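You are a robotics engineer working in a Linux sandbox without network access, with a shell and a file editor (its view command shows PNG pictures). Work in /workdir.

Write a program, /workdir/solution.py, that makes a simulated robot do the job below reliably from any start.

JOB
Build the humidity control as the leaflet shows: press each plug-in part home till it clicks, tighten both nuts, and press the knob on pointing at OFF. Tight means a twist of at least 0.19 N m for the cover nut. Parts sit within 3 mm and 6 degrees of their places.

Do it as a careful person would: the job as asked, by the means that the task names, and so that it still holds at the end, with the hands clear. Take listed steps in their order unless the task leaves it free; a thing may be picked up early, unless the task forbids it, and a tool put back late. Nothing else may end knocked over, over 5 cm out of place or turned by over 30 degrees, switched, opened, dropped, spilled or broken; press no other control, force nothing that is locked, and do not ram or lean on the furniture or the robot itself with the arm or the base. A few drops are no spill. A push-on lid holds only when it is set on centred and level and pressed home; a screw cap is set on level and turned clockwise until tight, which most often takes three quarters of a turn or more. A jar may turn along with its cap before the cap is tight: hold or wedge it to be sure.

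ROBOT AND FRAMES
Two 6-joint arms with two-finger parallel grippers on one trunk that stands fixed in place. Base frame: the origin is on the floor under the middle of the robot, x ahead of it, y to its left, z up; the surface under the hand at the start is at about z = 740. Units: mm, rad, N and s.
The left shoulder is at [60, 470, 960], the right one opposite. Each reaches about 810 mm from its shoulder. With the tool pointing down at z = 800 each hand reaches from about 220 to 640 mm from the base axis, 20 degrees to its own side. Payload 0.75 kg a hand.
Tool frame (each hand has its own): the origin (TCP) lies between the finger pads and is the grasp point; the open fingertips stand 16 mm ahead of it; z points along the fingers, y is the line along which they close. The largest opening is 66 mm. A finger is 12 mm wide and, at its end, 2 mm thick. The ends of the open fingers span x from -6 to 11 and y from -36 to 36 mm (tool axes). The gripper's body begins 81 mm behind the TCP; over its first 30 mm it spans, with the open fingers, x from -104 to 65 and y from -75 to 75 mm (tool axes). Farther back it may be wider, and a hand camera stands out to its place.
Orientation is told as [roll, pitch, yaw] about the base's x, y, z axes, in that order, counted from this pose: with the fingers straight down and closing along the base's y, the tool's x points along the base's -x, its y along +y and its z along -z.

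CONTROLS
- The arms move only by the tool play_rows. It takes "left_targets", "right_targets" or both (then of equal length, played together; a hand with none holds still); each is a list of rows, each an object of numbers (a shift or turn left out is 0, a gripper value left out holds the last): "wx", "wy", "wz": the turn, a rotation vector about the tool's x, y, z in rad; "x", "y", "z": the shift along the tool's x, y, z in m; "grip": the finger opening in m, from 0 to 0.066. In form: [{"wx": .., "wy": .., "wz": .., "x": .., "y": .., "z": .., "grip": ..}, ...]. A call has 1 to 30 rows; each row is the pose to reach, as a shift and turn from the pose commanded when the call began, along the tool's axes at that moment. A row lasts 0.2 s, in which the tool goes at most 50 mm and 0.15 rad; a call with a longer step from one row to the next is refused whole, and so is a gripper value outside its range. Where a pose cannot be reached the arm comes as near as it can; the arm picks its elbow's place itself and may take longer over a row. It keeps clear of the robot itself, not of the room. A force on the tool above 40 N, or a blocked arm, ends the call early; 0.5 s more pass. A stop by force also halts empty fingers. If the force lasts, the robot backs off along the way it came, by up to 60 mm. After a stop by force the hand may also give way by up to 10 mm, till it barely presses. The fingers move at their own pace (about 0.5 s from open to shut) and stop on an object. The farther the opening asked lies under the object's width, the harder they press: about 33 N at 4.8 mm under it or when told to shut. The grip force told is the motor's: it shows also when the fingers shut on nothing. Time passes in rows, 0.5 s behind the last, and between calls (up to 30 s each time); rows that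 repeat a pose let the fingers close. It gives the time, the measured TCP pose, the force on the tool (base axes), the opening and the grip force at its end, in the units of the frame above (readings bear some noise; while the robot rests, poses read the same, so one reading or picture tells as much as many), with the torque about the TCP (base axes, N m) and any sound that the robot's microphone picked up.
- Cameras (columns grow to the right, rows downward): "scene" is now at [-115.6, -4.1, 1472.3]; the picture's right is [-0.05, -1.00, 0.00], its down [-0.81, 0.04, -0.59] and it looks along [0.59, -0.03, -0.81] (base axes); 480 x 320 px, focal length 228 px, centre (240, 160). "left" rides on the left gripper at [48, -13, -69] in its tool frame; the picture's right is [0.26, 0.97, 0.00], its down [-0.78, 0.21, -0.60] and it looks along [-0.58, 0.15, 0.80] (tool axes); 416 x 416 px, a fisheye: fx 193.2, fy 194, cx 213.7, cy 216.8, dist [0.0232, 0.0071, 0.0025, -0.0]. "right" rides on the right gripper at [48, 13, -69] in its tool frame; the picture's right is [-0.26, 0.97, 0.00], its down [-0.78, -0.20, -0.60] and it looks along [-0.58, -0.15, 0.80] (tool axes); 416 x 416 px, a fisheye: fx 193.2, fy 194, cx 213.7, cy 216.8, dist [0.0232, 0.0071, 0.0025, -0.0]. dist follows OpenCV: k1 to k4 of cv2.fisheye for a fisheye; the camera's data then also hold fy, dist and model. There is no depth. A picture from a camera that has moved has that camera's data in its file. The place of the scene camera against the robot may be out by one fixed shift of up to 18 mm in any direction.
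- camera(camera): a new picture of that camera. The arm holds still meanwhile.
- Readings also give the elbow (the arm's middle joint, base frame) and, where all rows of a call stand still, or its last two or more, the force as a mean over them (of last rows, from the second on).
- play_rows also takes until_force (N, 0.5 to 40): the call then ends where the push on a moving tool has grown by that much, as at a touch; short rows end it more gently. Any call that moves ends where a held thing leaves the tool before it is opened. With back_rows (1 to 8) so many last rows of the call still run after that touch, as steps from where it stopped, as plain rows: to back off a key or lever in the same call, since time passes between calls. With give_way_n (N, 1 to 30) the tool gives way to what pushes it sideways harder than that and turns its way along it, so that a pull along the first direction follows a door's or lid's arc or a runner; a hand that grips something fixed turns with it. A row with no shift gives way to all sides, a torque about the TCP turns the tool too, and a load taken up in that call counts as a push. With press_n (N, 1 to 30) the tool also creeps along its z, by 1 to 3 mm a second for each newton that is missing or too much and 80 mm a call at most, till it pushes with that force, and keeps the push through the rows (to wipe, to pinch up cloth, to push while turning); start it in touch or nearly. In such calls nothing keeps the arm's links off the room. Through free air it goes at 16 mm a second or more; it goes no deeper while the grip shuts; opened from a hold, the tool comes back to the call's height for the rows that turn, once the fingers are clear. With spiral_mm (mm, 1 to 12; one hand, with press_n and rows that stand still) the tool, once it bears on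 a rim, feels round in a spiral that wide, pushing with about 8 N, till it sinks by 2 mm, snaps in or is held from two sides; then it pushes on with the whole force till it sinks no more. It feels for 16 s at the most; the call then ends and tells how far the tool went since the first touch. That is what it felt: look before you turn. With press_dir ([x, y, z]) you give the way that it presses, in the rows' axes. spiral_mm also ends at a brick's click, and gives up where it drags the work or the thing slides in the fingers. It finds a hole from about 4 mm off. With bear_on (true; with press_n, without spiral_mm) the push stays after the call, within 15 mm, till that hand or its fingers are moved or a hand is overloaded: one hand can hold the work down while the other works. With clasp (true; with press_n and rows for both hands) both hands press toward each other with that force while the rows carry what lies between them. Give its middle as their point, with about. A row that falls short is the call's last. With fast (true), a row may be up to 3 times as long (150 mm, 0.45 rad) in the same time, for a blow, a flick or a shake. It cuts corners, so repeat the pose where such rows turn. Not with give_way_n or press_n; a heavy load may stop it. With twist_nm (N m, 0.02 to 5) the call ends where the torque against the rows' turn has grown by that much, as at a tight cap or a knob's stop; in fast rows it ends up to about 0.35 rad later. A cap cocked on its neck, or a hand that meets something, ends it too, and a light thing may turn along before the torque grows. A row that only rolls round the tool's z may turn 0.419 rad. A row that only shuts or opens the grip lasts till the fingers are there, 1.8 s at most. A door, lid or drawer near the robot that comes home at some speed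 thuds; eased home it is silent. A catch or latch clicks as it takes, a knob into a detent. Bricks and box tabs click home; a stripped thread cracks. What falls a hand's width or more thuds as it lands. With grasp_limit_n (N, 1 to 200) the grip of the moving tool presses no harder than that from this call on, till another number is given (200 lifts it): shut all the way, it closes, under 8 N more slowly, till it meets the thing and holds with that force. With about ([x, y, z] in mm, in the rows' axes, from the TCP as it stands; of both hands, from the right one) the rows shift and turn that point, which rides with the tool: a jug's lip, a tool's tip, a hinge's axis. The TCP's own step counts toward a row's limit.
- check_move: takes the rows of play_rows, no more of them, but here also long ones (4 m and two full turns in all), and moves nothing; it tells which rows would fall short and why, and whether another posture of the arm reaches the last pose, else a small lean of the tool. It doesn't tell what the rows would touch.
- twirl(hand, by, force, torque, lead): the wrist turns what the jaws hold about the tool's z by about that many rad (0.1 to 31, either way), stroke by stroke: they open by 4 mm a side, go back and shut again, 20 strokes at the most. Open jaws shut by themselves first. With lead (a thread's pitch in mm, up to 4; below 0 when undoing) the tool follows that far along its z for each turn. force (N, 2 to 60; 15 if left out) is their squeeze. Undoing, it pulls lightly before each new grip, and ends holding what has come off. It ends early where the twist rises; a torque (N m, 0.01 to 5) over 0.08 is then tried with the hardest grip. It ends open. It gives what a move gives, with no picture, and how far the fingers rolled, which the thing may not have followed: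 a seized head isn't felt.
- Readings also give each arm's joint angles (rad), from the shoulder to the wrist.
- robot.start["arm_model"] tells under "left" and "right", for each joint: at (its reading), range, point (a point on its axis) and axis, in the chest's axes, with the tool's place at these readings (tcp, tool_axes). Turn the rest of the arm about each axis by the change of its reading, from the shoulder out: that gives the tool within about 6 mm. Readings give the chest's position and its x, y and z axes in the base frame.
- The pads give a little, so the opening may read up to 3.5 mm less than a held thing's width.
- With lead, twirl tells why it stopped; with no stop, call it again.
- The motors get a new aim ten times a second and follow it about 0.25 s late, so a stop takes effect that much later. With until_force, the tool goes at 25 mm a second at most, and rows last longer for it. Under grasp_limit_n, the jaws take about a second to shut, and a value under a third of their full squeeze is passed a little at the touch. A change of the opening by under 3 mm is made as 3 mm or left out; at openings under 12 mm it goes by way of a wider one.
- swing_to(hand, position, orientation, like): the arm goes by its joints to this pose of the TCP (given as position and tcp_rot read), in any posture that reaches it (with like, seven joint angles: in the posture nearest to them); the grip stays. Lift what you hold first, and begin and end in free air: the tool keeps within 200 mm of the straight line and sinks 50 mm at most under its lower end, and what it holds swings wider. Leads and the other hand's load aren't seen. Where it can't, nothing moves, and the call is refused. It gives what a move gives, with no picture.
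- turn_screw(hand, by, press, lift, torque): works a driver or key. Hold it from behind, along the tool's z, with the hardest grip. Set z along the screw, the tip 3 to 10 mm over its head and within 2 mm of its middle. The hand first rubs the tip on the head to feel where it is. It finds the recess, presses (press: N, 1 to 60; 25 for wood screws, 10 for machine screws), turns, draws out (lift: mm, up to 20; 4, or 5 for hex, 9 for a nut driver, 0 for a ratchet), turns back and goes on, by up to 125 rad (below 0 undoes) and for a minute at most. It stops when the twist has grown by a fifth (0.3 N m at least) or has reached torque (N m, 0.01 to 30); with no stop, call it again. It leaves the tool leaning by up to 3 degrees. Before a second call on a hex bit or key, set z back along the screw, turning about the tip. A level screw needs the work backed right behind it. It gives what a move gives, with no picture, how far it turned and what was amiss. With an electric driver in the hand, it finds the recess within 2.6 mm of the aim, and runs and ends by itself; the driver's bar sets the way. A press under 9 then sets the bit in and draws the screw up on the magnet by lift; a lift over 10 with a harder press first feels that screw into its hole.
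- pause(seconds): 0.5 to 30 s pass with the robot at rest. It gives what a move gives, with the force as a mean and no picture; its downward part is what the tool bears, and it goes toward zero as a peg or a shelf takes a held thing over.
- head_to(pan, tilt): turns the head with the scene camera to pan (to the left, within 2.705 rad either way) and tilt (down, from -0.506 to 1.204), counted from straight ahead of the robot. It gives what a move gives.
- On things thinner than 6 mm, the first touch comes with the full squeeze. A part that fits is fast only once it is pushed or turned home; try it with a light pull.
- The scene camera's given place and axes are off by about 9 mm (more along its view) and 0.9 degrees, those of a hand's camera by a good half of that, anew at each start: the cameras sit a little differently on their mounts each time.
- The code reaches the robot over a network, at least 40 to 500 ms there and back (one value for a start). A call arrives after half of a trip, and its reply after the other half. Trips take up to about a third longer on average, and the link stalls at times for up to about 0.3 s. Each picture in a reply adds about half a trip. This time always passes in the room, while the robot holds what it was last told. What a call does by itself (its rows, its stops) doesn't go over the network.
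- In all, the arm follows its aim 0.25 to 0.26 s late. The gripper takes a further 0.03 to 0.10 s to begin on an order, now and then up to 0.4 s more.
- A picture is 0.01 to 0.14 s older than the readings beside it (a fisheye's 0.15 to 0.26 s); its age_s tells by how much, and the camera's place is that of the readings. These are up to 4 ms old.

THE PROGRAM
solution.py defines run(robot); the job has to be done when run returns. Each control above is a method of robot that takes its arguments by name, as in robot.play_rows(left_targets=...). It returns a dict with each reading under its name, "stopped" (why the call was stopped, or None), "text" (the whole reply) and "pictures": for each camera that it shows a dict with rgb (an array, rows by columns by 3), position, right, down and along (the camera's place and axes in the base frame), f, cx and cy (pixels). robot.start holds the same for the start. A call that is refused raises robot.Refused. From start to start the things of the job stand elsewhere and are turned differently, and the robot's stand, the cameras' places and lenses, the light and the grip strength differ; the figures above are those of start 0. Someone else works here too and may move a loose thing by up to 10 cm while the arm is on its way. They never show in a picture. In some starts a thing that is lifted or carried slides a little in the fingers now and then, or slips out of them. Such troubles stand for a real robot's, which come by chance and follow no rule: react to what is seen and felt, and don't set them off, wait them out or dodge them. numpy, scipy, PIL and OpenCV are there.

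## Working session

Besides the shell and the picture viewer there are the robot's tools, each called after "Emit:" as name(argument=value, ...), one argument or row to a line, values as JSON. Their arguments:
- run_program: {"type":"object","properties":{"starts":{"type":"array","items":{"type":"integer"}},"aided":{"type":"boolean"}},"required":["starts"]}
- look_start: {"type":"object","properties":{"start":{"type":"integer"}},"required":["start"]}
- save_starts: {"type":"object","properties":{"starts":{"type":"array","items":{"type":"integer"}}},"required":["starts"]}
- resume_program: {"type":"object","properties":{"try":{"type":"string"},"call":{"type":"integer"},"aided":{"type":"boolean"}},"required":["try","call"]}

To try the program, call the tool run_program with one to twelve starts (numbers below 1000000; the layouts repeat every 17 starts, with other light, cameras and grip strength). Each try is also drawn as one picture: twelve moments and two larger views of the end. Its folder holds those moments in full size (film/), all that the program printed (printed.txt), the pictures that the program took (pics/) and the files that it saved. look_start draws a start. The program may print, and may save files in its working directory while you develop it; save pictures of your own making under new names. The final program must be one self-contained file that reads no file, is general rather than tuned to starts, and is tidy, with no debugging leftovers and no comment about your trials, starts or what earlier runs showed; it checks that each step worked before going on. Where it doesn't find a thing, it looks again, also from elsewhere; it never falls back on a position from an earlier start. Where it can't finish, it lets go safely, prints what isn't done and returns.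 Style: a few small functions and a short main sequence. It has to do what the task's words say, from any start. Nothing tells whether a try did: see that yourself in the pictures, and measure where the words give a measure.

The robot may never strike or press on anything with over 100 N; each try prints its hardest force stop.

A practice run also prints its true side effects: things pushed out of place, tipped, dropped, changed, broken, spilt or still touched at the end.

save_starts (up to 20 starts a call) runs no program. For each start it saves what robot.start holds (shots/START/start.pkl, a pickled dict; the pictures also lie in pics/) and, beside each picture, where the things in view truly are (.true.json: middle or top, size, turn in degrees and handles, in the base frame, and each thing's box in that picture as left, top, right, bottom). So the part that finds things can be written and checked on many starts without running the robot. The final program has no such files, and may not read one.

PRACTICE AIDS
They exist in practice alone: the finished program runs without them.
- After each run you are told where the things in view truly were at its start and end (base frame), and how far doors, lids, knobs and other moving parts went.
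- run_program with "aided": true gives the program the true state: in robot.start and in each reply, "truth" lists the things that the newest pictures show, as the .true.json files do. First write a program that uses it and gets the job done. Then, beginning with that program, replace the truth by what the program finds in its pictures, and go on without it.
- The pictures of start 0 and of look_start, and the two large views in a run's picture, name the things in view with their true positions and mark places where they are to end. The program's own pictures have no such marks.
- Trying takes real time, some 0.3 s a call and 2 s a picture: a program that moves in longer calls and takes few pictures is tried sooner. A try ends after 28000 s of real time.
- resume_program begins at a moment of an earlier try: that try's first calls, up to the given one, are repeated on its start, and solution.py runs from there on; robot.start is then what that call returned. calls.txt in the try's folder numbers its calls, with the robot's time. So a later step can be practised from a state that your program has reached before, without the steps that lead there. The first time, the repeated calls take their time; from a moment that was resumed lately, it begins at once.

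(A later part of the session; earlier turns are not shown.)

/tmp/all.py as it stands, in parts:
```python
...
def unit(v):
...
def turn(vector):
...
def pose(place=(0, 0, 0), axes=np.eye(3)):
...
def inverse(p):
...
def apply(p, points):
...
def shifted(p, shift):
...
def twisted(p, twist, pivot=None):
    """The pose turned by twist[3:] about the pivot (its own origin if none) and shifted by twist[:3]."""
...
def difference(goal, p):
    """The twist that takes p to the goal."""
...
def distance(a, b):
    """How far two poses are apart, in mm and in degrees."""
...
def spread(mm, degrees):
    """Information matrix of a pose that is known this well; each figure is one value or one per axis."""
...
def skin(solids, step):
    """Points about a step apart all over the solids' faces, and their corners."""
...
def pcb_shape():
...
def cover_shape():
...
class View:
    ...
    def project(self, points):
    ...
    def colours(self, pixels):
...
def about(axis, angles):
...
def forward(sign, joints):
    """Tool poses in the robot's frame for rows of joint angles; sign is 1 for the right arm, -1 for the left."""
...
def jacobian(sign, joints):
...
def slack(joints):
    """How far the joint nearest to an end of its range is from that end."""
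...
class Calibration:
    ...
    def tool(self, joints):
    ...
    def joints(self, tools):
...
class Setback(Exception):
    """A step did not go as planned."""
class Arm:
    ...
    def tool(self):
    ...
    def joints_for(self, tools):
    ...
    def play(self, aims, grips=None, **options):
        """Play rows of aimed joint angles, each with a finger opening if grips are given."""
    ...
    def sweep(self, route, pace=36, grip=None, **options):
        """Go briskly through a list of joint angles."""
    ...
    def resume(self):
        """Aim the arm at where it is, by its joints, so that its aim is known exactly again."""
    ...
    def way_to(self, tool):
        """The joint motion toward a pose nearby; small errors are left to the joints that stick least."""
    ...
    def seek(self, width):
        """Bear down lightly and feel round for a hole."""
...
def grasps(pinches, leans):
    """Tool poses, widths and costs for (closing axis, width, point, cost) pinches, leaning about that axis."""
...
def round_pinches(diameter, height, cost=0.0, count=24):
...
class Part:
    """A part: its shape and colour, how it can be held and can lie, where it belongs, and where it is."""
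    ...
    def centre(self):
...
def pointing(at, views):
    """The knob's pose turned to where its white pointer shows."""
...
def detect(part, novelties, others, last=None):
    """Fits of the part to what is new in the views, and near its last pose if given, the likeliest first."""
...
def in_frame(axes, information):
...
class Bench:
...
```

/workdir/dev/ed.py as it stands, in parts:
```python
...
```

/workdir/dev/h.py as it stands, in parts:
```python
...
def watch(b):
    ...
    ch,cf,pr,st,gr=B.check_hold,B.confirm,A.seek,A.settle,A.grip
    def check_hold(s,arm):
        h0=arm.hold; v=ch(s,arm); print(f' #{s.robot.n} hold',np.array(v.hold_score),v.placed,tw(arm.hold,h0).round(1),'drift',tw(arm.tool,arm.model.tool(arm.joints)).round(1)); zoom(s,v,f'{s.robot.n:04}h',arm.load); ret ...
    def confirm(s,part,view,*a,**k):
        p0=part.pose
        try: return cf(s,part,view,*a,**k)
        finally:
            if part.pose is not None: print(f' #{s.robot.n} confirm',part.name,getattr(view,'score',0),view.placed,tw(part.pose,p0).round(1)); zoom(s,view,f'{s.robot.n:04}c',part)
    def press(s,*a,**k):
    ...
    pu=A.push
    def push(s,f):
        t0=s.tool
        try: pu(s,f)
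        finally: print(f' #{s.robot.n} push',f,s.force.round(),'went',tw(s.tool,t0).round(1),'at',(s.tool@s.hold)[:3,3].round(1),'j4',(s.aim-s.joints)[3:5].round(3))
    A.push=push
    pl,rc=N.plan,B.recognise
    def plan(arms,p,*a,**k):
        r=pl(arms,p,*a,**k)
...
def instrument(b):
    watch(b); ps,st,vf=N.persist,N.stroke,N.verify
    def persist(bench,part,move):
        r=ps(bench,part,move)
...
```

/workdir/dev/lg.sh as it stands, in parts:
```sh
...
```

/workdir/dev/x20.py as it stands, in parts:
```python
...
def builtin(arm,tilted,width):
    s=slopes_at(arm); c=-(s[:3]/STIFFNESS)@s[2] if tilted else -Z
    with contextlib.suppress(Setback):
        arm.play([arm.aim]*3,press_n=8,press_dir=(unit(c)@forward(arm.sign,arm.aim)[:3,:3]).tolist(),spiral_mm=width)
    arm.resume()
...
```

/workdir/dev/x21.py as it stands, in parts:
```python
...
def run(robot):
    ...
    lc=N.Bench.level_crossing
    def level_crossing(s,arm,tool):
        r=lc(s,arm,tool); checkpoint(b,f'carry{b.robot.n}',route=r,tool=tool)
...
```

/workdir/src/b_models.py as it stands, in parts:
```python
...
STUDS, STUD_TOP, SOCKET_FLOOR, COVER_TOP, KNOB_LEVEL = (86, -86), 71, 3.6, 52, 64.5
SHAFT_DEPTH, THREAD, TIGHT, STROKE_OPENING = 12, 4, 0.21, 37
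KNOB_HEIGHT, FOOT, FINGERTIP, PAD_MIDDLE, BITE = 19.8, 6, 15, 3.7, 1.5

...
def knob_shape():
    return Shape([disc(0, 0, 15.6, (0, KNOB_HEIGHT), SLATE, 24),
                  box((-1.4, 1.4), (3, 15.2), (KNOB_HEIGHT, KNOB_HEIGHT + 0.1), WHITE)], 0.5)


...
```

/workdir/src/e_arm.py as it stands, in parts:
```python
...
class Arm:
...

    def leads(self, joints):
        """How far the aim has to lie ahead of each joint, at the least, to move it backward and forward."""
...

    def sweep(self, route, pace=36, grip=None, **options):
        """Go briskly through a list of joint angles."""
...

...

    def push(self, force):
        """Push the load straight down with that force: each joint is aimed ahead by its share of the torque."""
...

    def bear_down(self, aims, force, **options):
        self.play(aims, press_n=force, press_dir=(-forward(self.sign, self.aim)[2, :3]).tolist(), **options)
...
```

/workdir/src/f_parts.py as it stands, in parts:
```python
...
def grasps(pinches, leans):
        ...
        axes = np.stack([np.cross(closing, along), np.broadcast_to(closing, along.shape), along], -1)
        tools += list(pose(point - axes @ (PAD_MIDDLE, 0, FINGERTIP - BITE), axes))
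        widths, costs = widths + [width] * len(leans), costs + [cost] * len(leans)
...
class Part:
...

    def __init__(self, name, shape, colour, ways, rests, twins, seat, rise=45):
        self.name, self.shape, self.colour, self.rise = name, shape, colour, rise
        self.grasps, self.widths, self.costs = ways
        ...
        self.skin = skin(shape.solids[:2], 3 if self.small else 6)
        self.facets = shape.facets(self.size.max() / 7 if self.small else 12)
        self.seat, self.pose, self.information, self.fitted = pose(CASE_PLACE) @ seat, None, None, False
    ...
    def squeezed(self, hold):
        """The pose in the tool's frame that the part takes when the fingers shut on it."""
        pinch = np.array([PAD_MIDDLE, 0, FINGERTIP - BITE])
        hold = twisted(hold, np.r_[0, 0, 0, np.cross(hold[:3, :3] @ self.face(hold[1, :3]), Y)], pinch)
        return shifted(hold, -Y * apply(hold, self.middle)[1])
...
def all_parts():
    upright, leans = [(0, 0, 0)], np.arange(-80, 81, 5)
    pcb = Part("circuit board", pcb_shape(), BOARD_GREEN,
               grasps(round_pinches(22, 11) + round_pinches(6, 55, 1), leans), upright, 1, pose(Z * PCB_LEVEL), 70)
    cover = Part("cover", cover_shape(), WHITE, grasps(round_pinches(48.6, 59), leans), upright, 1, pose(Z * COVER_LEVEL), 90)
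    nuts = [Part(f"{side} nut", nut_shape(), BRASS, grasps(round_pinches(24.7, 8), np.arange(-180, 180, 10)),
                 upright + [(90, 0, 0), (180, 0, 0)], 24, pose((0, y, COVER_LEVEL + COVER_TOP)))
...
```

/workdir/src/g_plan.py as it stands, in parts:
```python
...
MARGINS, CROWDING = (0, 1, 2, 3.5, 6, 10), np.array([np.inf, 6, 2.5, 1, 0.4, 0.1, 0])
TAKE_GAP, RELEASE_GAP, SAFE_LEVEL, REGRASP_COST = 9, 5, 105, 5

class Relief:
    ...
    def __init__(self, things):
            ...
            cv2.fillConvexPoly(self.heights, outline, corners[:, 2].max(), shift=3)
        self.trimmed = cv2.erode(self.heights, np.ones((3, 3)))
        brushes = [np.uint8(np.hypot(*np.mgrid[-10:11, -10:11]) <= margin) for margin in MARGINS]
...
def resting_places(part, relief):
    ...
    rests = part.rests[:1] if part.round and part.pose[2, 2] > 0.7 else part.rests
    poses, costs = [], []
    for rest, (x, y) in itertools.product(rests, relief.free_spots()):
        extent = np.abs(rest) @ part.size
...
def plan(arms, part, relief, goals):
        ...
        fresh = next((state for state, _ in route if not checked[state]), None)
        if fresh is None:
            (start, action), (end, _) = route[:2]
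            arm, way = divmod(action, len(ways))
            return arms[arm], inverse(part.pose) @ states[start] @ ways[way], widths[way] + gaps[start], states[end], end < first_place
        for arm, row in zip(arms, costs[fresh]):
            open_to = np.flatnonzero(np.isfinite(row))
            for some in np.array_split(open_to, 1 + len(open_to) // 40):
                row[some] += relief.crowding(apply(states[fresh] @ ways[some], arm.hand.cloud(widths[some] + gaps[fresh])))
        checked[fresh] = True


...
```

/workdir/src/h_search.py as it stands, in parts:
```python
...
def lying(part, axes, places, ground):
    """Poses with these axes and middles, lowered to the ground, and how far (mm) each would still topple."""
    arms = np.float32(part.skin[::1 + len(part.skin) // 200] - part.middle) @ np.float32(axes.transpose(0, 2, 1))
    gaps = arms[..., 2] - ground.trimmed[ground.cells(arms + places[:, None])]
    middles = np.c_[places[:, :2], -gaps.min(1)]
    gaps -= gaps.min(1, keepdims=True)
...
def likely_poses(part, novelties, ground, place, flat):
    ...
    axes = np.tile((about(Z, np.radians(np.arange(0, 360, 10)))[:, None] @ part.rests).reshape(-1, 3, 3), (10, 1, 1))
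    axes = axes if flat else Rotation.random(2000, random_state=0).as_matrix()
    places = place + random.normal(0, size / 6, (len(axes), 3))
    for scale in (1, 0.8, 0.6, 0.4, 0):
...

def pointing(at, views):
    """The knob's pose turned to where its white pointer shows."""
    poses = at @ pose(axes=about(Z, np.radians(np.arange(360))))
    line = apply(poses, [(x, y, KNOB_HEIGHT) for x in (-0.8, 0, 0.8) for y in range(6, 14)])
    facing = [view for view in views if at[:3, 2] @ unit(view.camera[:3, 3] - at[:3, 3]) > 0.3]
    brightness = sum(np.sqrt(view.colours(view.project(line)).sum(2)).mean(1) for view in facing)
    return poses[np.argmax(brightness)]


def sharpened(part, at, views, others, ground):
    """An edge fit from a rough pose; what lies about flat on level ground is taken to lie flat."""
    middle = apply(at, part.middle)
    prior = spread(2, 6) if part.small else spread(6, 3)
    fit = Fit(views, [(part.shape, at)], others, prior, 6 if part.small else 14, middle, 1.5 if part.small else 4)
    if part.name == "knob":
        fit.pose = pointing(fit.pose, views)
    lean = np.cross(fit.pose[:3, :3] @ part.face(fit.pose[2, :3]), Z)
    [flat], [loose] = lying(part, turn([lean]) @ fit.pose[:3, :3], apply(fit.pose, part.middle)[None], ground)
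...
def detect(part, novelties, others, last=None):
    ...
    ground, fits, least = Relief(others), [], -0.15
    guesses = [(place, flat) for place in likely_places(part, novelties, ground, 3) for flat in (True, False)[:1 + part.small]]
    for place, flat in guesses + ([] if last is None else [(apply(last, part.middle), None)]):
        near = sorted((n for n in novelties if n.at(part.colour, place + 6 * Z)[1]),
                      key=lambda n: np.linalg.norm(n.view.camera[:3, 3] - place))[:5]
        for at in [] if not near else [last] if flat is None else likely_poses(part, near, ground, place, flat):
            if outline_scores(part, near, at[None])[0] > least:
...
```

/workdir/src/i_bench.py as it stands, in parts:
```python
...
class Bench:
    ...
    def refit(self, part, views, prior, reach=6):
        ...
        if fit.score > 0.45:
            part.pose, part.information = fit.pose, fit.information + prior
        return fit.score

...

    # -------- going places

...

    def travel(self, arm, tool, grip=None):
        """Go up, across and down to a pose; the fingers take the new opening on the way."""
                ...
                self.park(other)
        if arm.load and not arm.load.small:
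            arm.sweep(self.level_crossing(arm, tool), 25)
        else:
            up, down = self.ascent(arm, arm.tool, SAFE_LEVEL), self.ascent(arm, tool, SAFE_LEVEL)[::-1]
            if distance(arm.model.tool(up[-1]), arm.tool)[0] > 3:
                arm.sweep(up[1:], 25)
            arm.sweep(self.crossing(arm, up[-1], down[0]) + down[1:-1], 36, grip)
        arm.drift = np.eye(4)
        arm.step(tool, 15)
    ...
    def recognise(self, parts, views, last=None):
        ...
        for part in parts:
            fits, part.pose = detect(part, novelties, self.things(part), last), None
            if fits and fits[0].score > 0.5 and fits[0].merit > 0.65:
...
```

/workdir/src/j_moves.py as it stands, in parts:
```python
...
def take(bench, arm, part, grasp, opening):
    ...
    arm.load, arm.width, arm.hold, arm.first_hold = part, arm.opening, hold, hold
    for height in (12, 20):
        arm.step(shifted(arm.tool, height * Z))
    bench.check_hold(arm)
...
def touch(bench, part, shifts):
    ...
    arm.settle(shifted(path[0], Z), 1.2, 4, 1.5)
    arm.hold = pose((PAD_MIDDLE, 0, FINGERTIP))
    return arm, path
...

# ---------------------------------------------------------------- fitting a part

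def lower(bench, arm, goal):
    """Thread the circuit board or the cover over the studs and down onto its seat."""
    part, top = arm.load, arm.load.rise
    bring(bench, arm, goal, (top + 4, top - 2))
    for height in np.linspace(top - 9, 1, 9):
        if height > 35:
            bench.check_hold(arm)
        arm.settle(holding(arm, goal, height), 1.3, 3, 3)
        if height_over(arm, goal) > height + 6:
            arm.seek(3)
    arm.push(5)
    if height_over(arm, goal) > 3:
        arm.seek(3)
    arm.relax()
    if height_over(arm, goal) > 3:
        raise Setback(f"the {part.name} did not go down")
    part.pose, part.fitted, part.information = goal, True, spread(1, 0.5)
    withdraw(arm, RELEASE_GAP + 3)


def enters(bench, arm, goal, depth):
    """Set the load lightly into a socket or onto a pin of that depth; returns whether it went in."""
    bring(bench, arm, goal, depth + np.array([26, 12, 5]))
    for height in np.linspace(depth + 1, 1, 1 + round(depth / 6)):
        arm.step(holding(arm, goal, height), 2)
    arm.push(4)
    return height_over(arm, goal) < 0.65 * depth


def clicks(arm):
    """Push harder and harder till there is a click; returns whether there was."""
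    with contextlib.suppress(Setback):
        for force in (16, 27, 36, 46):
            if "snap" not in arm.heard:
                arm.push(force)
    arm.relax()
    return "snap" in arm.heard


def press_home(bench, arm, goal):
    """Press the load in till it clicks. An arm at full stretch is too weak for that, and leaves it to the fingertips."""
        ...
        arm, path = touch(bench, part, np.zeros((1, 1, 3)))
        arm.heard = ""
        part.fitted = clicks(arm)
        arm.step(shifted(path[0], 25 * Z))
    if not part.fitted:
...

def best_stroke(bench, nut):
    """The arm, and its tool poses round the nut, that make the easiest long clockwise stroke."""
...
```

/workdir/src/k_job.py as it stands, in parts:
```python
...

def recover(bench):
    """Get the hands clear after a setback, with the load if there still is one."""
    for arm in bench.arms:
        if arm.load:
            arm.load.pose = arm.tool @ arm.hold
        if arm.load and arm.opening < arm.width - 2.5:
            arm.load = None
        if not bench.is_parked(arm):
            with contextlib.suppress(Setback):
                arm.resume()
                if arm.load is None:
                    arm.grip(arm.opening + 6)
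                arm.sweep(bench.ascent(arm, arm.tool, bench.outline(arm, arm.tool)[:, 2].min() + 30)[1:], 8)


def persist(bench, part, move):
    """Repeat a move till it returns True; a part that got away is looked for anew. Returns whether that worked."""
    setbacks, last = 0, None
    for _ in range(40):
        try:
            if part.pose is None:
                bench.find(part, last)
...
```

View /workdir/v/a.png

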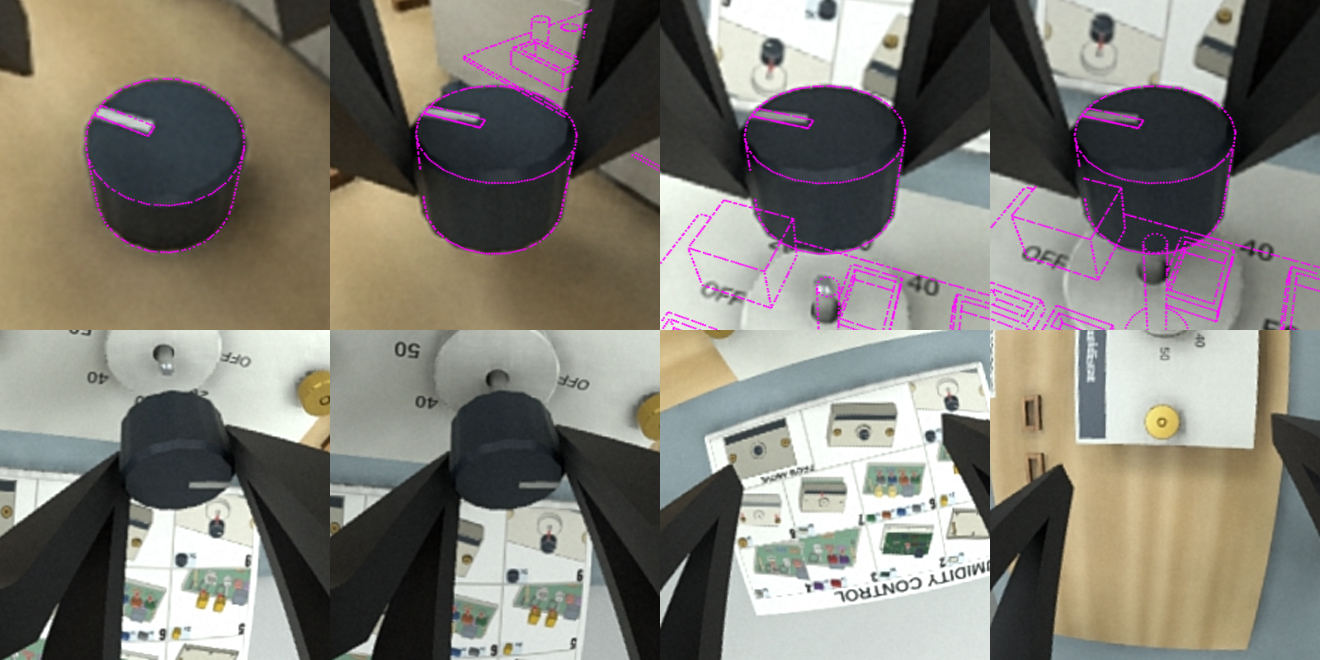

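```bash
cd /workdir; dev/lg.sh 034_start25 733 796 150 | grep -v "hold \[" ; grep -A45 "PLAN cover .* held" runs/02[56]_start13/log.txt | grep -E "seek|push|cover" | sed -E 's/ +/ /g' | cut -c1-170; for f in runs/0[123]*/log.txt; do grep -A28 "PLAN circuit board .* held" $f | grep -E "seek|push 5" | sed -E 's/ +/ /g; s/ j4.*//' | cut -c1-120; done; dev/lg.sh 034_start32 46 75 170;  dev/lg.sh 034_start32 1005 1030 170
```

```text
#733 PLAN cover right [56 -331 31] tilts 15.0 15.0 pinch [0 -0 59] [0.9 -0.5 0] cam up 0.3 o 58 sl 0.34 True
 #737 confirm cover ((0.98), None) True [0.3 0.1 -0.2 0.2 -0.2 -0]
 #741 settled in 1 [-0.4 0.4 -0.6 0.1 0.2 0.2]
 #742 grip [0] 47.5 moved [-0.2 -0.2 -0.2]
#745 PLAN cover right held tilts 16.0 15.0 pinch [-1 -0 58] [0.9 -0.5 0] cam up 0.3 o 56 sl 0.35 True
 #752 settled in 3 [0.3 -0.5 -3.4 -0.4 0.5 0.1]
 #754 settled in 2 [0.1 -0.5 -0.5 -0.4 0.2 0.1]
 #758 settled in 3 [-0.9 -0.2 -5.1 -0.2 0.6 -0.1]
 #762 settled in 3 [0.1 -0.6 -5.6 -0.3 0.4 -0]
 #766 settled in 3 [-0.8 -1.4 -4.5 -0.6 0.8 -0]
 #768 settled in 1 [-0.2 -0.1 -1.1 -0.4 0.6 0]
 #771 settled in 2 [1 -0.4 -1.8 -0.4 -0.1 0.2]
 #772 settled in 1 [0.5 0.3 -0.7 -0.2 0.1 0.1]
 #775 settled in 3 [2.3 2.5 6.6 0.9 -0.6 -0.1]
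 #776 row 3 : it sank and bears again, or is held from two sides {'the right went': [-2.4, -5.4, -14.0]} [-1.06, -0.27, 7.36]
 #777 seek (3,) {} went [-2.6 -5.4 -13.8 -2.9 2.8 -0.1] load at [42.1 -5.4 20.9]
 #780 settled in 3 [-0.4 -1.8 -0.1 -0.3 0.3 0.3]
 #783 settled in 3 [0.6 -0.9 -1.1 0 -0.1 0.1]
 #784 push 5 [2 -0 4] went [0 -0 -0.1 -0 -0 0] at [45.7 -0.9 7.3]
 #786 grip [56.5] 56.5 moved [-0.2 1.2 -0.2]
#796 VERIFY cover [0 0.7 -0.1 -0.1 0.3 0]
TIME 1498 CK cover call 796
cover: done
#796 PLAN left nut right [-55 -325 7] tilts 30.0 30.0 pinch [-0 -0 8] [-0.5 -0.9 0] cam up 0.5 o 34 sl 0.27 True
runs/025_start13/log.txt:#496 PLAN cover right held tilts 39.0 40.0 pinch [-0. 0. 56.] [-1. -0. -0.] cam up -0.6 o 56 True
 #124 push 5 [-2. 2. 6.] went [ 0. -0.1 -0.3 -0.1 0.1 0.2] at [45.9 -0.5 13.2]
 #77 seek (3,) {} went [ -2.6 2.2 -42.9 1.5 0.2 -0.7] load at [43.6 0.9 14.6]
 #88 push 5 [-4. 4. 4.] went [ 0.2 0. -1. 0.2 -0.1 0.1] at [45.5 -0.6 14.5]
#46 FOUND 14 views [('cover', [70.0, -255.0, 31.0])]
#46 FOUND 14 views []
#46 PLAN red fuse NONE [137 53 4]
#46 PLAN red fuse NONE [137 53 4]
 #54 settled in 4 [2.3 1.1 6.1 1.8 -0.1 -1.4]
#69 FOUND 3 views [('red fuse', [137.0, 53.0, 4.0])]
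#69 PLAN red fuse NONE [137 53 4]
#69 PLAN red fuse NONE [137 53 4]
#1005 FOUND 3 views [('red fuse', [137.0, 53.0, 4.0])]
#1005 PLAN purple fuse left [28 135 4] tilts 25.0 25.0 pinch [-2 0 14] [-0 -1 0] cam up -0.4 o 31 sl 0.36 [-118 115 4]
#1005 PLAN sensor left [-47 120 7] tilts 15.0 15.0 pinch [0 -0 22] [0 -1 0] cam up 0.3 o 35 sl 0.21 [-37 184 7]
#1005 PLAN first relay left [-23 397 5] tilts 27.0 25.0 pinch [0 -0 18] [0 -0 -1] cam up -0.4 o 44 sl 0.3 [-30 179 14]
#1005 PLAN second relay left [-24 286 11] tilts 5.0 5.0 pinch [0 0 25] [-1 0 -0] cam up -0.1 o 37 sl 0.2 [-30 179 11]
#1005 PLAN green plug right [-120 -224 6] tilts 25.0 65.0 pinch [-2 0 21] [-0 1 0] cam up -0.9 o 37 sl 0.28 True
#1005 PLAN orange plug right [-139 -69 7] tilts 35.0 55.0 pinch [0 -0 16] [-0 1 0] cam up -0.8 o 37 sl 0.39 True
#1005 PLAN blue plug right [-70 -243 6] tilts 40.0 50.0 pinch [-4 0 16] [0 1 0] cam up -0.8 o 34 sl 0.45 True
#1005 PLAN grey plug right [-139 -146 6] tilts 30.0 60.0 pinch [0 0 16] [0 1 -0] cam up -0.9 o 37 sl 0.5 True
#1005 PLAN left nut right [-82 -367 7] tilts 30.0 30.0 pinch [0 -0 8] [-0.3 1 0] cam up 0.5 o 34 sl 0.25 True
#1005 PLAN right nut right [-55 -292 7] tilts 10.0 10.0 pinch [-0 -0 8] [-0.7 -0.7 -0] cam up 0.2 o 34 sl 0.41 True
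#1005 PLAN knob right [-95 0 10] tilts 20.0 20.0 pinch [-0 -0 11] [0.3 -1 -0] cam up 0.3 o 40 sl 0.38 True
TIME 2632 CK ready call 1005
#1005 PLAN circuit board left [70 255 43] tilts 55.0 55.0 pinch [0 -0 55] [-0.7 -0.7 0] cam up 0.8 o 15 sl 0.04 True
 #1011 confirm circuit board ((0.81), None) True [-0.1 -0 0.3 -0.1 -0.2 0.1]
 #1015 settled in 1 [-0.4 -0.4 -0.4 0.2 0.4 -0.2]
 #1016 grip [0] 5.1 moved [0.6 -0.1 -0.2]
 #1019 hold [0.82 0.82] True [-0.5 -0.3 -0.7 0.5 0.2 0] drift [2.8 2.9 -0.3 0.2 0 0]
#1019 PLAN circuit board left held tilts 54.0 54.0 pinch [1 -1 54] [-0.7 -0.7 0] cam up 0.8 o 14 sl 0.03 True
circuit board: no way was found to carry the circuit board
#1021 PLAN circuit board left held tilts 54.0 54.0 pinch [1 -1 54] [-0.7 -0.7 0] cam up 0.8 o 14 sl 0.03 True
circuit board: no way was found to carry the circuit board
#1023 PLAN circuit board left held tilts 53.0 54.0 pinch [1 -1 54] [-0.7 -0.7 0] cam up 0.8 o 14 sl 0.03 True
circuit board: no way was found to carry the circuit board
#1025 PLAN circuit board left held tilts 51.0 54.0 pinch [1 -1 54] [-0.7 -0.7 0] cam up 0.8 o 14 sl 0.03 True
circuit board: no way was found to carry the circuit board
#1027 PLAN circuit board left held tilts 50.0 54.0 pinch [1 -1 54] [-0.7 -0.7 0] cam up 0.8 o 14 sl 0.03 True
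circuit board: no way was found to carry the circuit board
#1029 PLAN circuit board left held tilts 48.0 54.0 pinch [1 -1 54] [-0.7 -0.7 0] cam up 0.8 o 14 sl 0.03 True
circuit board: no way was found to carry the circuit board
```

```bash
cd /workdir/dev; export OMP_NUM_THREADS=1 OPENBLAS_NUM_THREADS=1; cat > t60.py <<'E'
from h import *
R=type('R',(),dict(start=None,Refused=Exception))()
b,_=restore(R,'034_start32/ck_ready.pkl'); p=b.pcb
arm,g,o,to,ok=plan(b.arms,p,b.relief(p),p.seat@p.twins)
print(arm.name,tilt(to@g),arm.shoulder,arm.model.offsets)
for h in (0,30,60,70,74,80,90): print(h,arm.model.joints(shifted(to,h*Z)@g))
for s in np.linspace(0,1,6):
    L=shifted(to,(p.pose[:3,3]-to[:3,3])*(1-s)*(1,1,0)+74*Z); print(L[:3,3],arm.model.joints(L@g))
print([(q.name,q.centre.round()) for q in b.parts if q.centre[1]>50])
G=p.grasps; c0=posture_cost(arm,p.pose@G,rise=35); c1=posture_cost(arm,p.seat@G,rise=70); c=c0+c1
for i in np.argsort(c)[:12]: print(tilt(G[i]).round(),apply(G[i],(3.7,0,13.5)).round(),G[i][:3,2].round(2),G[i][2,0].round(1),c0[i].round(1),c1[i].round(1),arm.model.joints(shifted(p.seat,74*Z)@G[i]))
E
python t60.py
```

```text
left 55.00000000000002 [-449.36  583.12  205.36] [-0.   -0.01  0.    0.03  0.04  0.01]
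0 [ 0.9   1.18  0.67 -0.3   0.31 -2.84]
30 [ 0.9   1.13  0.67 -0.27  0.36 -2.87]
60 [ 0.9   1.09  0.65 -0.24  0.42 -2.91]
70 [ 0.9   1.08  0.64 -0.23  0.44 -2.92]
74 [ 0.9   1.07  0.63 -0.23  0.45 -2.92]
80 [ 0.9   1.07  0.63 -0.22  0.46 -2.92]
90 [ 0.9   1.06  0.61 -0.22  0.49 -2.93]
[ 70.09 255.    86.  ] [0.49 0.53 1.67 1.5  0.2  1.41]
[ 65.08 204.    86.  ] [0.59 0.58 1.57 1.28 0.13 1.7 ]
[ 60.06 153.    86.  ] [0.68 0.66 1.43 0.69 0.09 2.35]
[ 55.04 102.    86.  ] [0.76 0.76 1.25 0.08 0.14 3.  ]
[50.02 51.   86.  ] [ 0.84  0.88  1.01 -0.17  0.26 -3.  ]
[45.  0. 86.] [ 0.9   1.07  0.63 -0.23  0.45 -2.92]
[('circuit board', array([ 70., 255.,  43.])), ('red fuse', array([137.,  53.,   4.])), ('purple fuse', array([ 28., 135.,   4.])), ('sensor', array([-47., 120.,   7.])), ('first relay', array([-23., 397.,   5.])), ('second relay', array([-24., 286.,  11.]))]
60.0 [ 0.  0. 55.] [ 0.43 -0.75 -0.5 ] 0.9 1.6 4.3 [0.82 1.05 0.74 0.53 0.34 2.48]
55.0 [ 0.  0. 55.] [ 0.58 -0.58 -0.57] 0.8 1.9 4.0 [ 0.9   1.07  0.63 -0.23  0.45 -2.92]
60.0 [ 0.  0. 55.] [ 0.43 -0.75 -0.5 ] -0.9 1.6 4.4 [ 0.82  1.06  0.69  0.48  0.37 -0.61]
55.0 [ 0.  0. 55.] [ 0.41 -0.71 -0.57] 0.8 1.2 5.7 [0.82 1.09 0.59 0.33 0.5  2.68]
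55.0 [ 0.  0. 55.] [ 0.58 -0.58 -0.57] -0.8 2.5 5.6 [ 0.9   1.1   0.55 -0.21  0.5   0.2 ]
75.0 [ 0.  0. 55.] [ 0.48 -0.84 -0.26] -1.0 3.6 6.4 [ 0.81  1.02  0.94  1.99  0.22 -2.12]
80.0 [ 0.  0. 55.] [ 0.7  -0.7  -0.17] -1.0 4.9 8.1 [ 0.91  1.02  1.   -2.78  0.26  2.77]
80.0 [ 0.  0. 55.] [ 0.49 -0.85 -0.17] -1.0 4.6 9.8 [ 0.81  1.04  0.97  2.33  0.31 -2.46]
35.0 [ 0.  0. 55.] [-0.15 -0.55 -0.82] -0.6 0.8 inf [ 0.74  1.22  0.19  0.5   1.4  -1.1 ]
30.0 [ 0.  0. 55.] [-0.13 -0.48 -0.87] -0.5 0.8 inf [ 0.76  1.21  0.19  0.42  1.44 -1.07]
25.0 [ 0.  0. 55.] [-0.11 -0.41 -0.91] -0.4 1.1 inf [ 0.78  1.2   0.19  0.34  1.49 -1.04]
20.0 [ 0.  0. 55.] [-0.09 -0.33 -0.94] -0.3 inf inf [ 0.8   1.2   0.19  0.26  1.53 -1.02]
```

```bash
cd /workdir/dev; export OMP_NUM_THREADS=1 OPENBLAS_NUM_THREADS=1 PYTHONPATH=.
cat > /tmp/e2.py <<'E'
from ed import *
# models
sub(B,"SHAFT_DEPTH, THREAD, TIGHT, STROKE_OPENING = 12,","SHAFT_DEPTH, THREAD, TIGHT, STROKE_OPENING = 10,")
sub(B,"(KNOB_HEIGHT, KNOB_HEIGHT + 0.1), WHITE)","(KNOB_HEIGHT, KNOB_HEIGHT + 0.6), WHITE)")
sub(B,"KNOB_HEIGHT, FOOT, FINGERTIP, PAD_MIDDLE, BITE = 19.8, 6, 15, 3.7, 1.5","KNOB_HEIGHT, FOOT, FINGERTIP, PINCH = 19.8, 6, 15, np.array([3.7, 0, 13.5])")
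sub(F,"axes @ (PAD_MIDDLE, 0, FINGERTIP - BITE)","axes @ PINCH")
sub(F,"        pinch = np.array([PAD_MIDDLE, 0, FINGERTIP - BITE])\n","")
sub(F,"Y)], pinch)","Y)], PINCH)")
sub(J,"pose((PAD_MIDDLE, 0, FINGERTIP))","pose(PINCH)")
# parts
sub(F,"seat, rise=45):\n        self.name, self.shape, self.colour, self.rise = name, shape, colour, rise",
      "seat, rise=45, weight=0.0):\n        self.name, self.shape, self.colour, self.rise, self.weight = name, shape, colour, rise, weight")
between(F,'    pcb = Part("circuit board"','    nuts = [','''    pinches = [pinch for size in ((22, 7, 0), (22, 11, 1), (6, 32, 1), (6, 52, 2)) for pinch in round_pinches(*size)]
    pcb = Part("circuit board", pcb_shape(), BOARD_GREEN, grasps(pinches, leans), upright, 1, pose(Z * PCB_LEVEL), 70, 0.6)
    pinches = round_pinches(48.6, 56.5) + round_pinches(48.6, 59, 2.5)
    cover = Part("cover", cover_shape(), WHITE, grasps(pinches, leans), upright, 1, pose(Z * COVER_LEVEL), 90, 2.3)
''')
# arm
between(E,"    def leads(self","    def sweep",'''    def strain(self, joints, force):
        """How far the joints give when the load is pushed straight down with that force."""
        slopes = jacobian(self.sign, joints)
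        lever = forward(self.sign, joints)[:3, :3] @ self.hold[:3, 3]
        return -force * (slopes[2] + np.cross(lever, Z) @ slopes[3:]) / 1000 / STIFFNESS

    def leads(self, joints):
        """How far the aim has to lie ahead of each joint, at the least, to move it backward and forward."""
        out = np.hypot(*(forward(self.sign, joints)[:2, 3] - (60, -470 * self.sign))) / 700
        friction = np.array([[-3, -36 * out, -11, -3, -6, -3], [2, -10 * out, -4, 2, 0, 2]]) / 1000
        return friction + (self.strain(joints, -self.load.weight) if self.load else 0)

''')
between(E,"    def push(self","    def bear_down",'''    def push(self, force, tool=None):
        """Push the load straight down with that force, from where it is or from a pose of the tool nearby."""
        way = self.strain(self.joints, force) + (0 if tool is None else self.way_to(tool))
        leads = self.leads(self.joints)
        aim = np.minimum(self.joints + way + np.select([way < -0.005, way > 0.005], leads, leads.mean(0)), HIGHEST - 0.002)
        self.play(self.between(self.aim, aim, 4 if 0 < force < 5 else 10) + [aim] * 4)

''')
# planning
sub(G,"self.trimmed = cv2.erode(self.heights, np.ones((3, 3)))","self.trimmed, self.widened = (change(self.heights, np.ones((3, 3))) for change in (cv2.erode, cv2.dilate))")
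sub(G,"    poses, costs = [], []\n    for rest","    poses, costs = ([pose(STAND_PLACE)], [0]) if part.name == \"circuit board\" else ([], [])\n    for rest")
sub(G,"def plan(arms",'''def level_crossing(arm, part, hold, start, end, relief):
    """Joint angles that carry a large part from one pose to another without tipping it; None if there are none."""
    twist, share = difference(end, start), np.linspace(0, 1, 21)[:, None]
    arch, inward = np.sqrt(4 * share * (1 - share)), unit((arm.shoulder - start[:3, 3]) * (1, 1, 0))
    straight = np.linspace(*arm.joints_for(np.array([start, end]) @ inverse(hold)), 21)
    routes = [straight - lift * arch * (0, 1, 0, 0, -0.5, 0) for lift in (0.04, 0.08, 0.12)]
    spins = twist[3:], twist[3:] - 2 * np.pi * unit(twist[3:])
    for spin, bow, rise, lag in itertools.product(spins, (0, 50, 100, 150), (0, 25, 50, 75), (1, 2)):
        places = start[:3, 3] + share ** lag * twist[:3] + arch * (bow * inward + rise * Z)
        routes.append(arm.joints_for(pose(places, turn(share * spin) @ start[:3, :3]) @ inverse(hold)))
    best, least = None, 1000
    for joints in routes:
        loads, steps = arm.drift @ arm.model.tool(joints) @ hold, np.diff(joints, axis=0)
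        lean, room = 180 - tilt(loads), np.minimum(slack(joints) + 0.08, 0.3) * ~near_body(arm, joints)
        if np.abs(steps).max() < 0.8 and lean.max() < lean[0] + 15 and room[1:].min() > 0:
            points = apply(loads[1:], part.skin[::3])
            cost = np.sum(0.2 / room[1:] + 10 * relief.crowding(points) + 0.3 * np.minimum(relief.crowding(points - 20 * Z), 6))
            cost += 5 * np.sum(steps ** 2) + np.linalg.norm(np.diff(loads[:, :3, 3], axis=0), axis=1).sum() / 100 + lean.mean() / 2
            best, least = (joints[1:], cost) if cost < least else (best, least)
    return best


def plan(arms''')
between(G,"        if fresh is None:","        for arm, row in zip",'''        if fresh is None:
            (start, action), (end, _) = route[:2]
            side, way = divmod(action, len(ways))
            over = shifted(states[[start, end]], np.array([0 if holder else LIFT, part.rise + 4 if end < first_place else 25])[:, None] * Z)
            if part.small or level_crossing(arms[side], part, inverse(ways[way]), *over, relief) is not None:
                grasp = inverse(part.pose) @ states[start] @ ways[way]
                return arms[side], grasp, widths[way] + gaps[start], states[end], end < first_place
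            costs[end, side, way] = np.inf
            continue
''')
sub(G,"TAKE_GAP, RELEASE_GAP, SAFE_LEVEL, REGRASP_COST = 9, 5, 105, 5","TAKE_GAP, RELEASE_GAP, LIFT, SAFE_LEVEL, REGRASP_COST = 9, 5, 32, 105, 5")
# search
between(H,"def pointing(","def sharpened",'''def pointing(at, views):
    """The knob's pose turned so that its y runs along the white pointer."""
    facing = [view for view in views if at[:3, 2] @ unit(view.camera[:3, 3] - at[:3, 3] - KNOB_HEIGHT * at[:3, 2]) > 0.25]
    if not facing:
        return at
    across, along = np.mgrid[-3:3.1:0.25, 5:13.1:0.5]
    strip = np.stack([across, along, 0 * along + KNOB_HEIGHT + 0.6], -1)
    poses = at @ pose(axes=about(Z, np.radians(np.arange(0, 360, 2))))
    line = apply(poses, strip[10:15].reshape(-1, 3))
    at = poses[np.argmax(sum(np.sqrt(view.colours(view.project(line)).sum(2)).mean(1) for view in facing))]
    lights = np.array([view.colours(view.project(apply(at, strip))).sum(2) for view in facing])
    lights = np.maximum(lights - (lights.max(1, keepdims=True) + lights.min(1, keepdims=True)) / 2, 1e-3)
    slopes = [np.polyfit(along[0], np.average(across, 0, light), 1, w=light.max(0))[0] for light in lights]
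    return at @ pose(axes=turn(-Z * np.arctan(np.average(slopes, weights=lights.sum((1, 2))))))


''')
between(H,"    arms = np.float32(part.skin[::1","    middles = np.c_",'''    points, heights = (part.skin[::1 + len(part.skin) // 200], ground.trimmed) if part.small else (part.underside, ground.widened)
    arms = np.float32(points - part.middle) @ np.float32(axes.transpose(0, 2, 1))
    gaps = arms[..., 2] - heights[ground.cells(arms + places[:, None])]
''')
sub(F,"        self.facets =","        self.underside = self.skin[self.skin[:, 2] < 2]\n        self.facets =")
sub(H,"    axes = axes if flat else Rotation.random(2000, random_state=0).as_matrix()\n",
'''    if not flat and part.small:
        axes = Rotation.random(2000, random_state=0).as_matrix()
    elif not flat:
        axes = turn(random.normal(0, 0.3, (3 * len(axes), 3)) * (1, 1, 0)) @ np.tile(axes, (3, 1, 1))
''')
sub(H,"for flat in (True, False)[:1 + part.small]]","for flat in (True, False)]")
sub(H,"    for place, flat in guesses + ([] if last is None else [(apply(last, part.middle), None)]):\n",
"    for place, flat in guesses + ([] if last is None else [(apply(last, part.middle), None)]):\n        if not part.small and any(fit.merit > 1 for fit in fits):\n            break\n")
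# bench
between(I,"    def level_crossing","    def travel","")
between(I,"        if arm.load and not arm.load.small:\n            arm.sweep(self.level","        else:\n            up, down",'''        if arm.load and not arm.load.small:
            route = level_crossing(arm, arm.load, arm.hold, arm.tool @ arm.hold, tool @ arm.hold, self.relief())
            if route is None:
                raise Setback(f"no way was found to carry the {arm.load.name}")
            for stretch in np.array_split(route, 5):
                arm.sweep(stretch, 18)
                self.check_hold(arm)
''')
sub(I,"            part.pose, part.information = fit.pose, fit.information + prior\n","            part.pose, part.information = pointing(fit.pose, views) if part is self.knob else fit.pose, fit.information + prior\n")
between(I,"    def check_hold","    # -------- going",'''    def fit_hold(self, arm, view, hold, mm, degrees):
        prior = in_frame(arm.tool[:3, :3], spread((mm, 0.5, mm), (1, degrees, 1)))
        return Fit([view], [(arm.load.shape, arm.tool @ hold)], self.things(), prior, 4 * degrees, apply(arm.tool, PINCH), 2)

    def check_hold(self, arm):
        """Look how the hand holds its load, which may have slid or swung in the fingers."""
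        part, before = arm.load, arm.hold
        if arm.opening < (arm.width - 2.5 if part.small else 3):
            arm.load, part.pose = None, arm.tool @ arm.hold
            raise Setback(f"the {part.name} slipped out")
        view = self.look(arm)
        view.riders.pop()
        firm, fit = self.fit_hold(arm, view, arm.first_hold, 0.6, 1.5), self.fit_hold(arm, view, arm.first_hold, 3, 6)
        if max(firm.score, fit.score) < (0.4 if part.small else 0.55):
            holds = [twisted(before @ pose(-slide * Z), np.radians([0, 0, 0, 0, swing, 0]), PINCH)
                     for swing in range(-70, 71, 10) for slide in np.arange(0, part.size[2] - 12, 12)]
            swung = max((self.fit_hold(arm, view, hold, 3, 6) for hold in holds), key=lambda option: option.score)
            fit = swung if swung.score > 0.55 else fit
        view.hold_score = [round(f.score, 2) for f in (firm, fit)]
        self.seen = view
        fit = fit if fit.score > firm.score + 0.1 else firm
        if fit.score > 0.4:
            arm.hold = inverse(arm.tool) @ (pointing(fit.pose, [view]) if part is self.knob else fit.pose)
            arm.first_hold, arm.width = arm.first_hold if fit is firm else arm.hold, arm.opening
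        part.pose = arm.tool @ arm.hold
        mm, degrees = distance(arm.hold, before)
        if mm > 6 or degrees > 8 or (fit.score < 0.4 and not part.small):
            raise Setback(f"the {part.name} slid in the fingers")

''')
sub(I,"            fits, part.pose = detect(part, novelties, self.things(part), last), None","            fits, part.pose = detect(part, novelties, self.things(part), last) if views else [], None")
# moves
sub(J,"    for height in (12, 20):\n        arm.step(shifted(arm.tool, height * Z))","    arm.heard = \"\"\n    for height in (12, LIFT - 12):\n        arm.step(shifted(arm.tool, height * Z))")
between(J,"def lower(","def best_stroke",'''def lower(bench, arm, goal):
    """Thread the circuit board or the cover over the studs and down onto its seat."""
    part, top = arm.load, arm.load.rise
    bring(bench, arm, goal, (top + 4, top - 2))
    for height in np.linspace(top - 9, 1, 9):
        if height > 25:
            bench.check_hold(arm)
        arm.settle(holding(arm, goal, height), 1.1, 3, 3)
        if height_over(arm, goal) > height + 5:
            arm.seek(3)
    arm.push(3)
    if height_over(arm, goal) > 3:
        arm.seek(3)
    arm.push(0)
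    if height_over(arm, goal) > 3 or is_astray(arm, goal):
        raise Setback(f"the {part.name} did not go down")
    part.pose, part.fitted, part.information = goal, True, spread(1, 0.5)
    withdraw(arm, RELEASE_GAP + 3)


def is_astray(arm, goal):
    miss = difference(arm.tool @ arm.hold, goal)
    return np.hypot(*miss[:2]) > 3.5 or np.linalg.norm(miss[3:]) > 0.12


def landings(bench, arm, goal, depth):
    """Set the load lightly on a socket or a pin of that depth; each time it is asked again, a little to another side."""
    bring(bench, arm, goal, depth + np.array([26, 12]))
    for nudge in NUDGES:
        arm.settle(holding(arm, shifted(goal, nudge), depth + 5.5), 1, 3, 2)
        bench.check_hold(arm)
        arm.settle(holding(arm, shifted(goal, nudge), depth + 2.5), 0.6, 4, 2.5)
        arm.push(3, holding(arm, shifted(goal, nudge), depth))
        arm.push(3)
        if not is_astray(arm, goal):
            yield
        arm.push(0)
        arm.step(shifted(arm.tool, (depth + 4 - height_over(arm, goal)) * Z))
    raise Setback(f"the {arm.load.name} did not go in")


def press(arm):
    """Push harder and harder till there is a click or the tool slides away; returns the highest force."""
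    start, extra, highest = arm.tool, -3, 0
    with contextlib.suppress(Setback):
        for force in (12, 20, 28, 35):
            if "snap" not in arm.heard and np.hypot(*difference(arm.tool, start)[:2]) < 3.5:
                arm.push(force + extra)
                extra, highest = np.clip(extra + force - arm.force[2], -9, 6), max(highest, arm.force[2])
    arm.push(0)
    return highest


def press_home(bench, arm, goal):
    """Press the load in till it clicks. An arm at full stretch is too weak for that, and leaves it to the fingertips."""
    part = arm.load
    depth = SHAFT_DEPTH if part.round else FOOT - 0.4
    for _ in landings(bench, arm, goal, depth):
        too_weak = press(arm) < 29 and arm.joints[1] > HIGHEST[1] - 0.1
        if "snap" in arm.heard or too_weak and height_over(arm, goal) < depth - 1.2 and not is_astray(arm, goal):
            break
    part.pose, part.fitted = goal, "snap" in arm.heard
    withdraw(arm, RELEASE_GAP)
    if not part.fitted:
        arm, path = touch(bench, part, np.zeros((1, 1, 3)))
        arm.heard = ""
        press(arm)
        part.fitted = "snap" in arm.heard
        arm.step(shifted(path[0], 25 * Z))
    if not part.fitted:
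        raise Setback(f"the {part.name} did not click")


def set_on(bench, arm, goal):
    """Slide a nut down its stud to where the thread begins."""
    nut, start = arm.load, shifted(goal, THREAD * Z)
    for _ in landings(bench, arm, start, STUD_TOP - start[2, 3]):
        arm.push(4)
        if height_over(arm, start) < 3 and not is_astray(arm, start):
            break
    arm.push(0)
    nut.pose, nut.fitted, nut.information = goal, True, spread((0.3, 0.3, 3), 0.3)
    withdraw(arm, RELEASE_GAP + 3)


''')
sub(J,"# ---------------------------------------------------------------- fitting a part\n","# ---------------------------------------------------------------- fitting a part\n\nNUDGES = [np.zeros(3), np.zeros(3), *1.3 * about(Z, np.arange(5) * 0.8 * np.pi)[:, 0]]\n\n")
sub(J,'''    with contextlib.suppress(Setback):
        arm.play(arm.aim + path[1:] - path[0], twist_nm=TIGHT, **options)''','''    start = arm.aim.copy()
    start[1] = arm.joints[1] + arm.leads(arm.joints)[1, 1] + 0.004  # the shoulder bears down, so the nut is not lifted
    with contextlib.suppress(Setback):
        arm.play(np.minimum(start + path[1:] - path[0], HIGHEST - 0.002), twist_nm=TIGHT, **options)''')
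# job
between(K,"def recover(","def persist",'''def recover(bench):
    """Get the hands clear after a setback, with the load if there still is one and it has not clicked in."""
    for arm in bench.arms:
        if arm.load:
            arm.load.pose, arm.load.fitted = arm.tool @ arm.hold, "snap" in arm.heard
            if arm.load.fitted or arm.opening < (arm.width - 2.5 if arm.load.small else 3):
                arm.load = None
        if not bench.is_parked(arm):
            with contextlib.suppress(Setback):
                arm.resume()
                if arm.load is None:
                    arm.grip(arm.opening + 6)
                for _ in range(2):
                    if bench.outline(arm, arm.tool)[:, 2].min() < SAFE_LEVEL:
                        arm.step(shifted(arm.tool, 15 * Z))
            with contextlib.suppress(Setback):
                if arm.load:
                    bench.check_hold(arm)


''')
# harness
h='/workdir/dev/h.py'
between(h,"    def check_hold(s,arm):","    def confirm(s",'''    def check_hold(s,arm):
        h0=arm.hold; p=arm.load; s.seen=None
        try: ch(s,arm)
        finally:
            v=s.seen; s.seen=None
            if v is not None: print(f' #{s.robot.n} hold',np.array(v.hold_score),v.placed,tw(arm.hold,h0).round(1),'drift',tw(arm.tool,arm.model.tool(arm.joints)).round(1)[:3]); zoom(s,v,f'{s.robot.n:04}h',p)
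''')
sub(h,"    def push(s,f):","    def push(s,f,*a):"); sub(h,"try: pu(s,f)","try: pu(s,f,*a)"); sub(h,"push',f,s.force","push',round(f),s.force")
E
python /tmp/e2.py && python t60.py 2>&1 | head -14
```

```text
Traceback (most recent call last):
  File "/workdir/dev/t60.py", line 1, in <module>
    from h import *
  File "/workdir/dev/h.py", line 3, in <module>
    from n import *
  File "/workdir/dev/n.py", line 3, in <module>
    for f in sorted(glob.glob('/workdir/src/[a-y]_*.py')): exec(compile(open(f).read(),f,'exec'))
                                                           ~~~~^^^^^^^^^^^^^^^^^^^^^^^^^^^^^^^^^^
  File "/workdir/src/a_geometry.py", line 4, in <module>
    import cv2
ModuleNotFoundError: No module named 'cv2'
```

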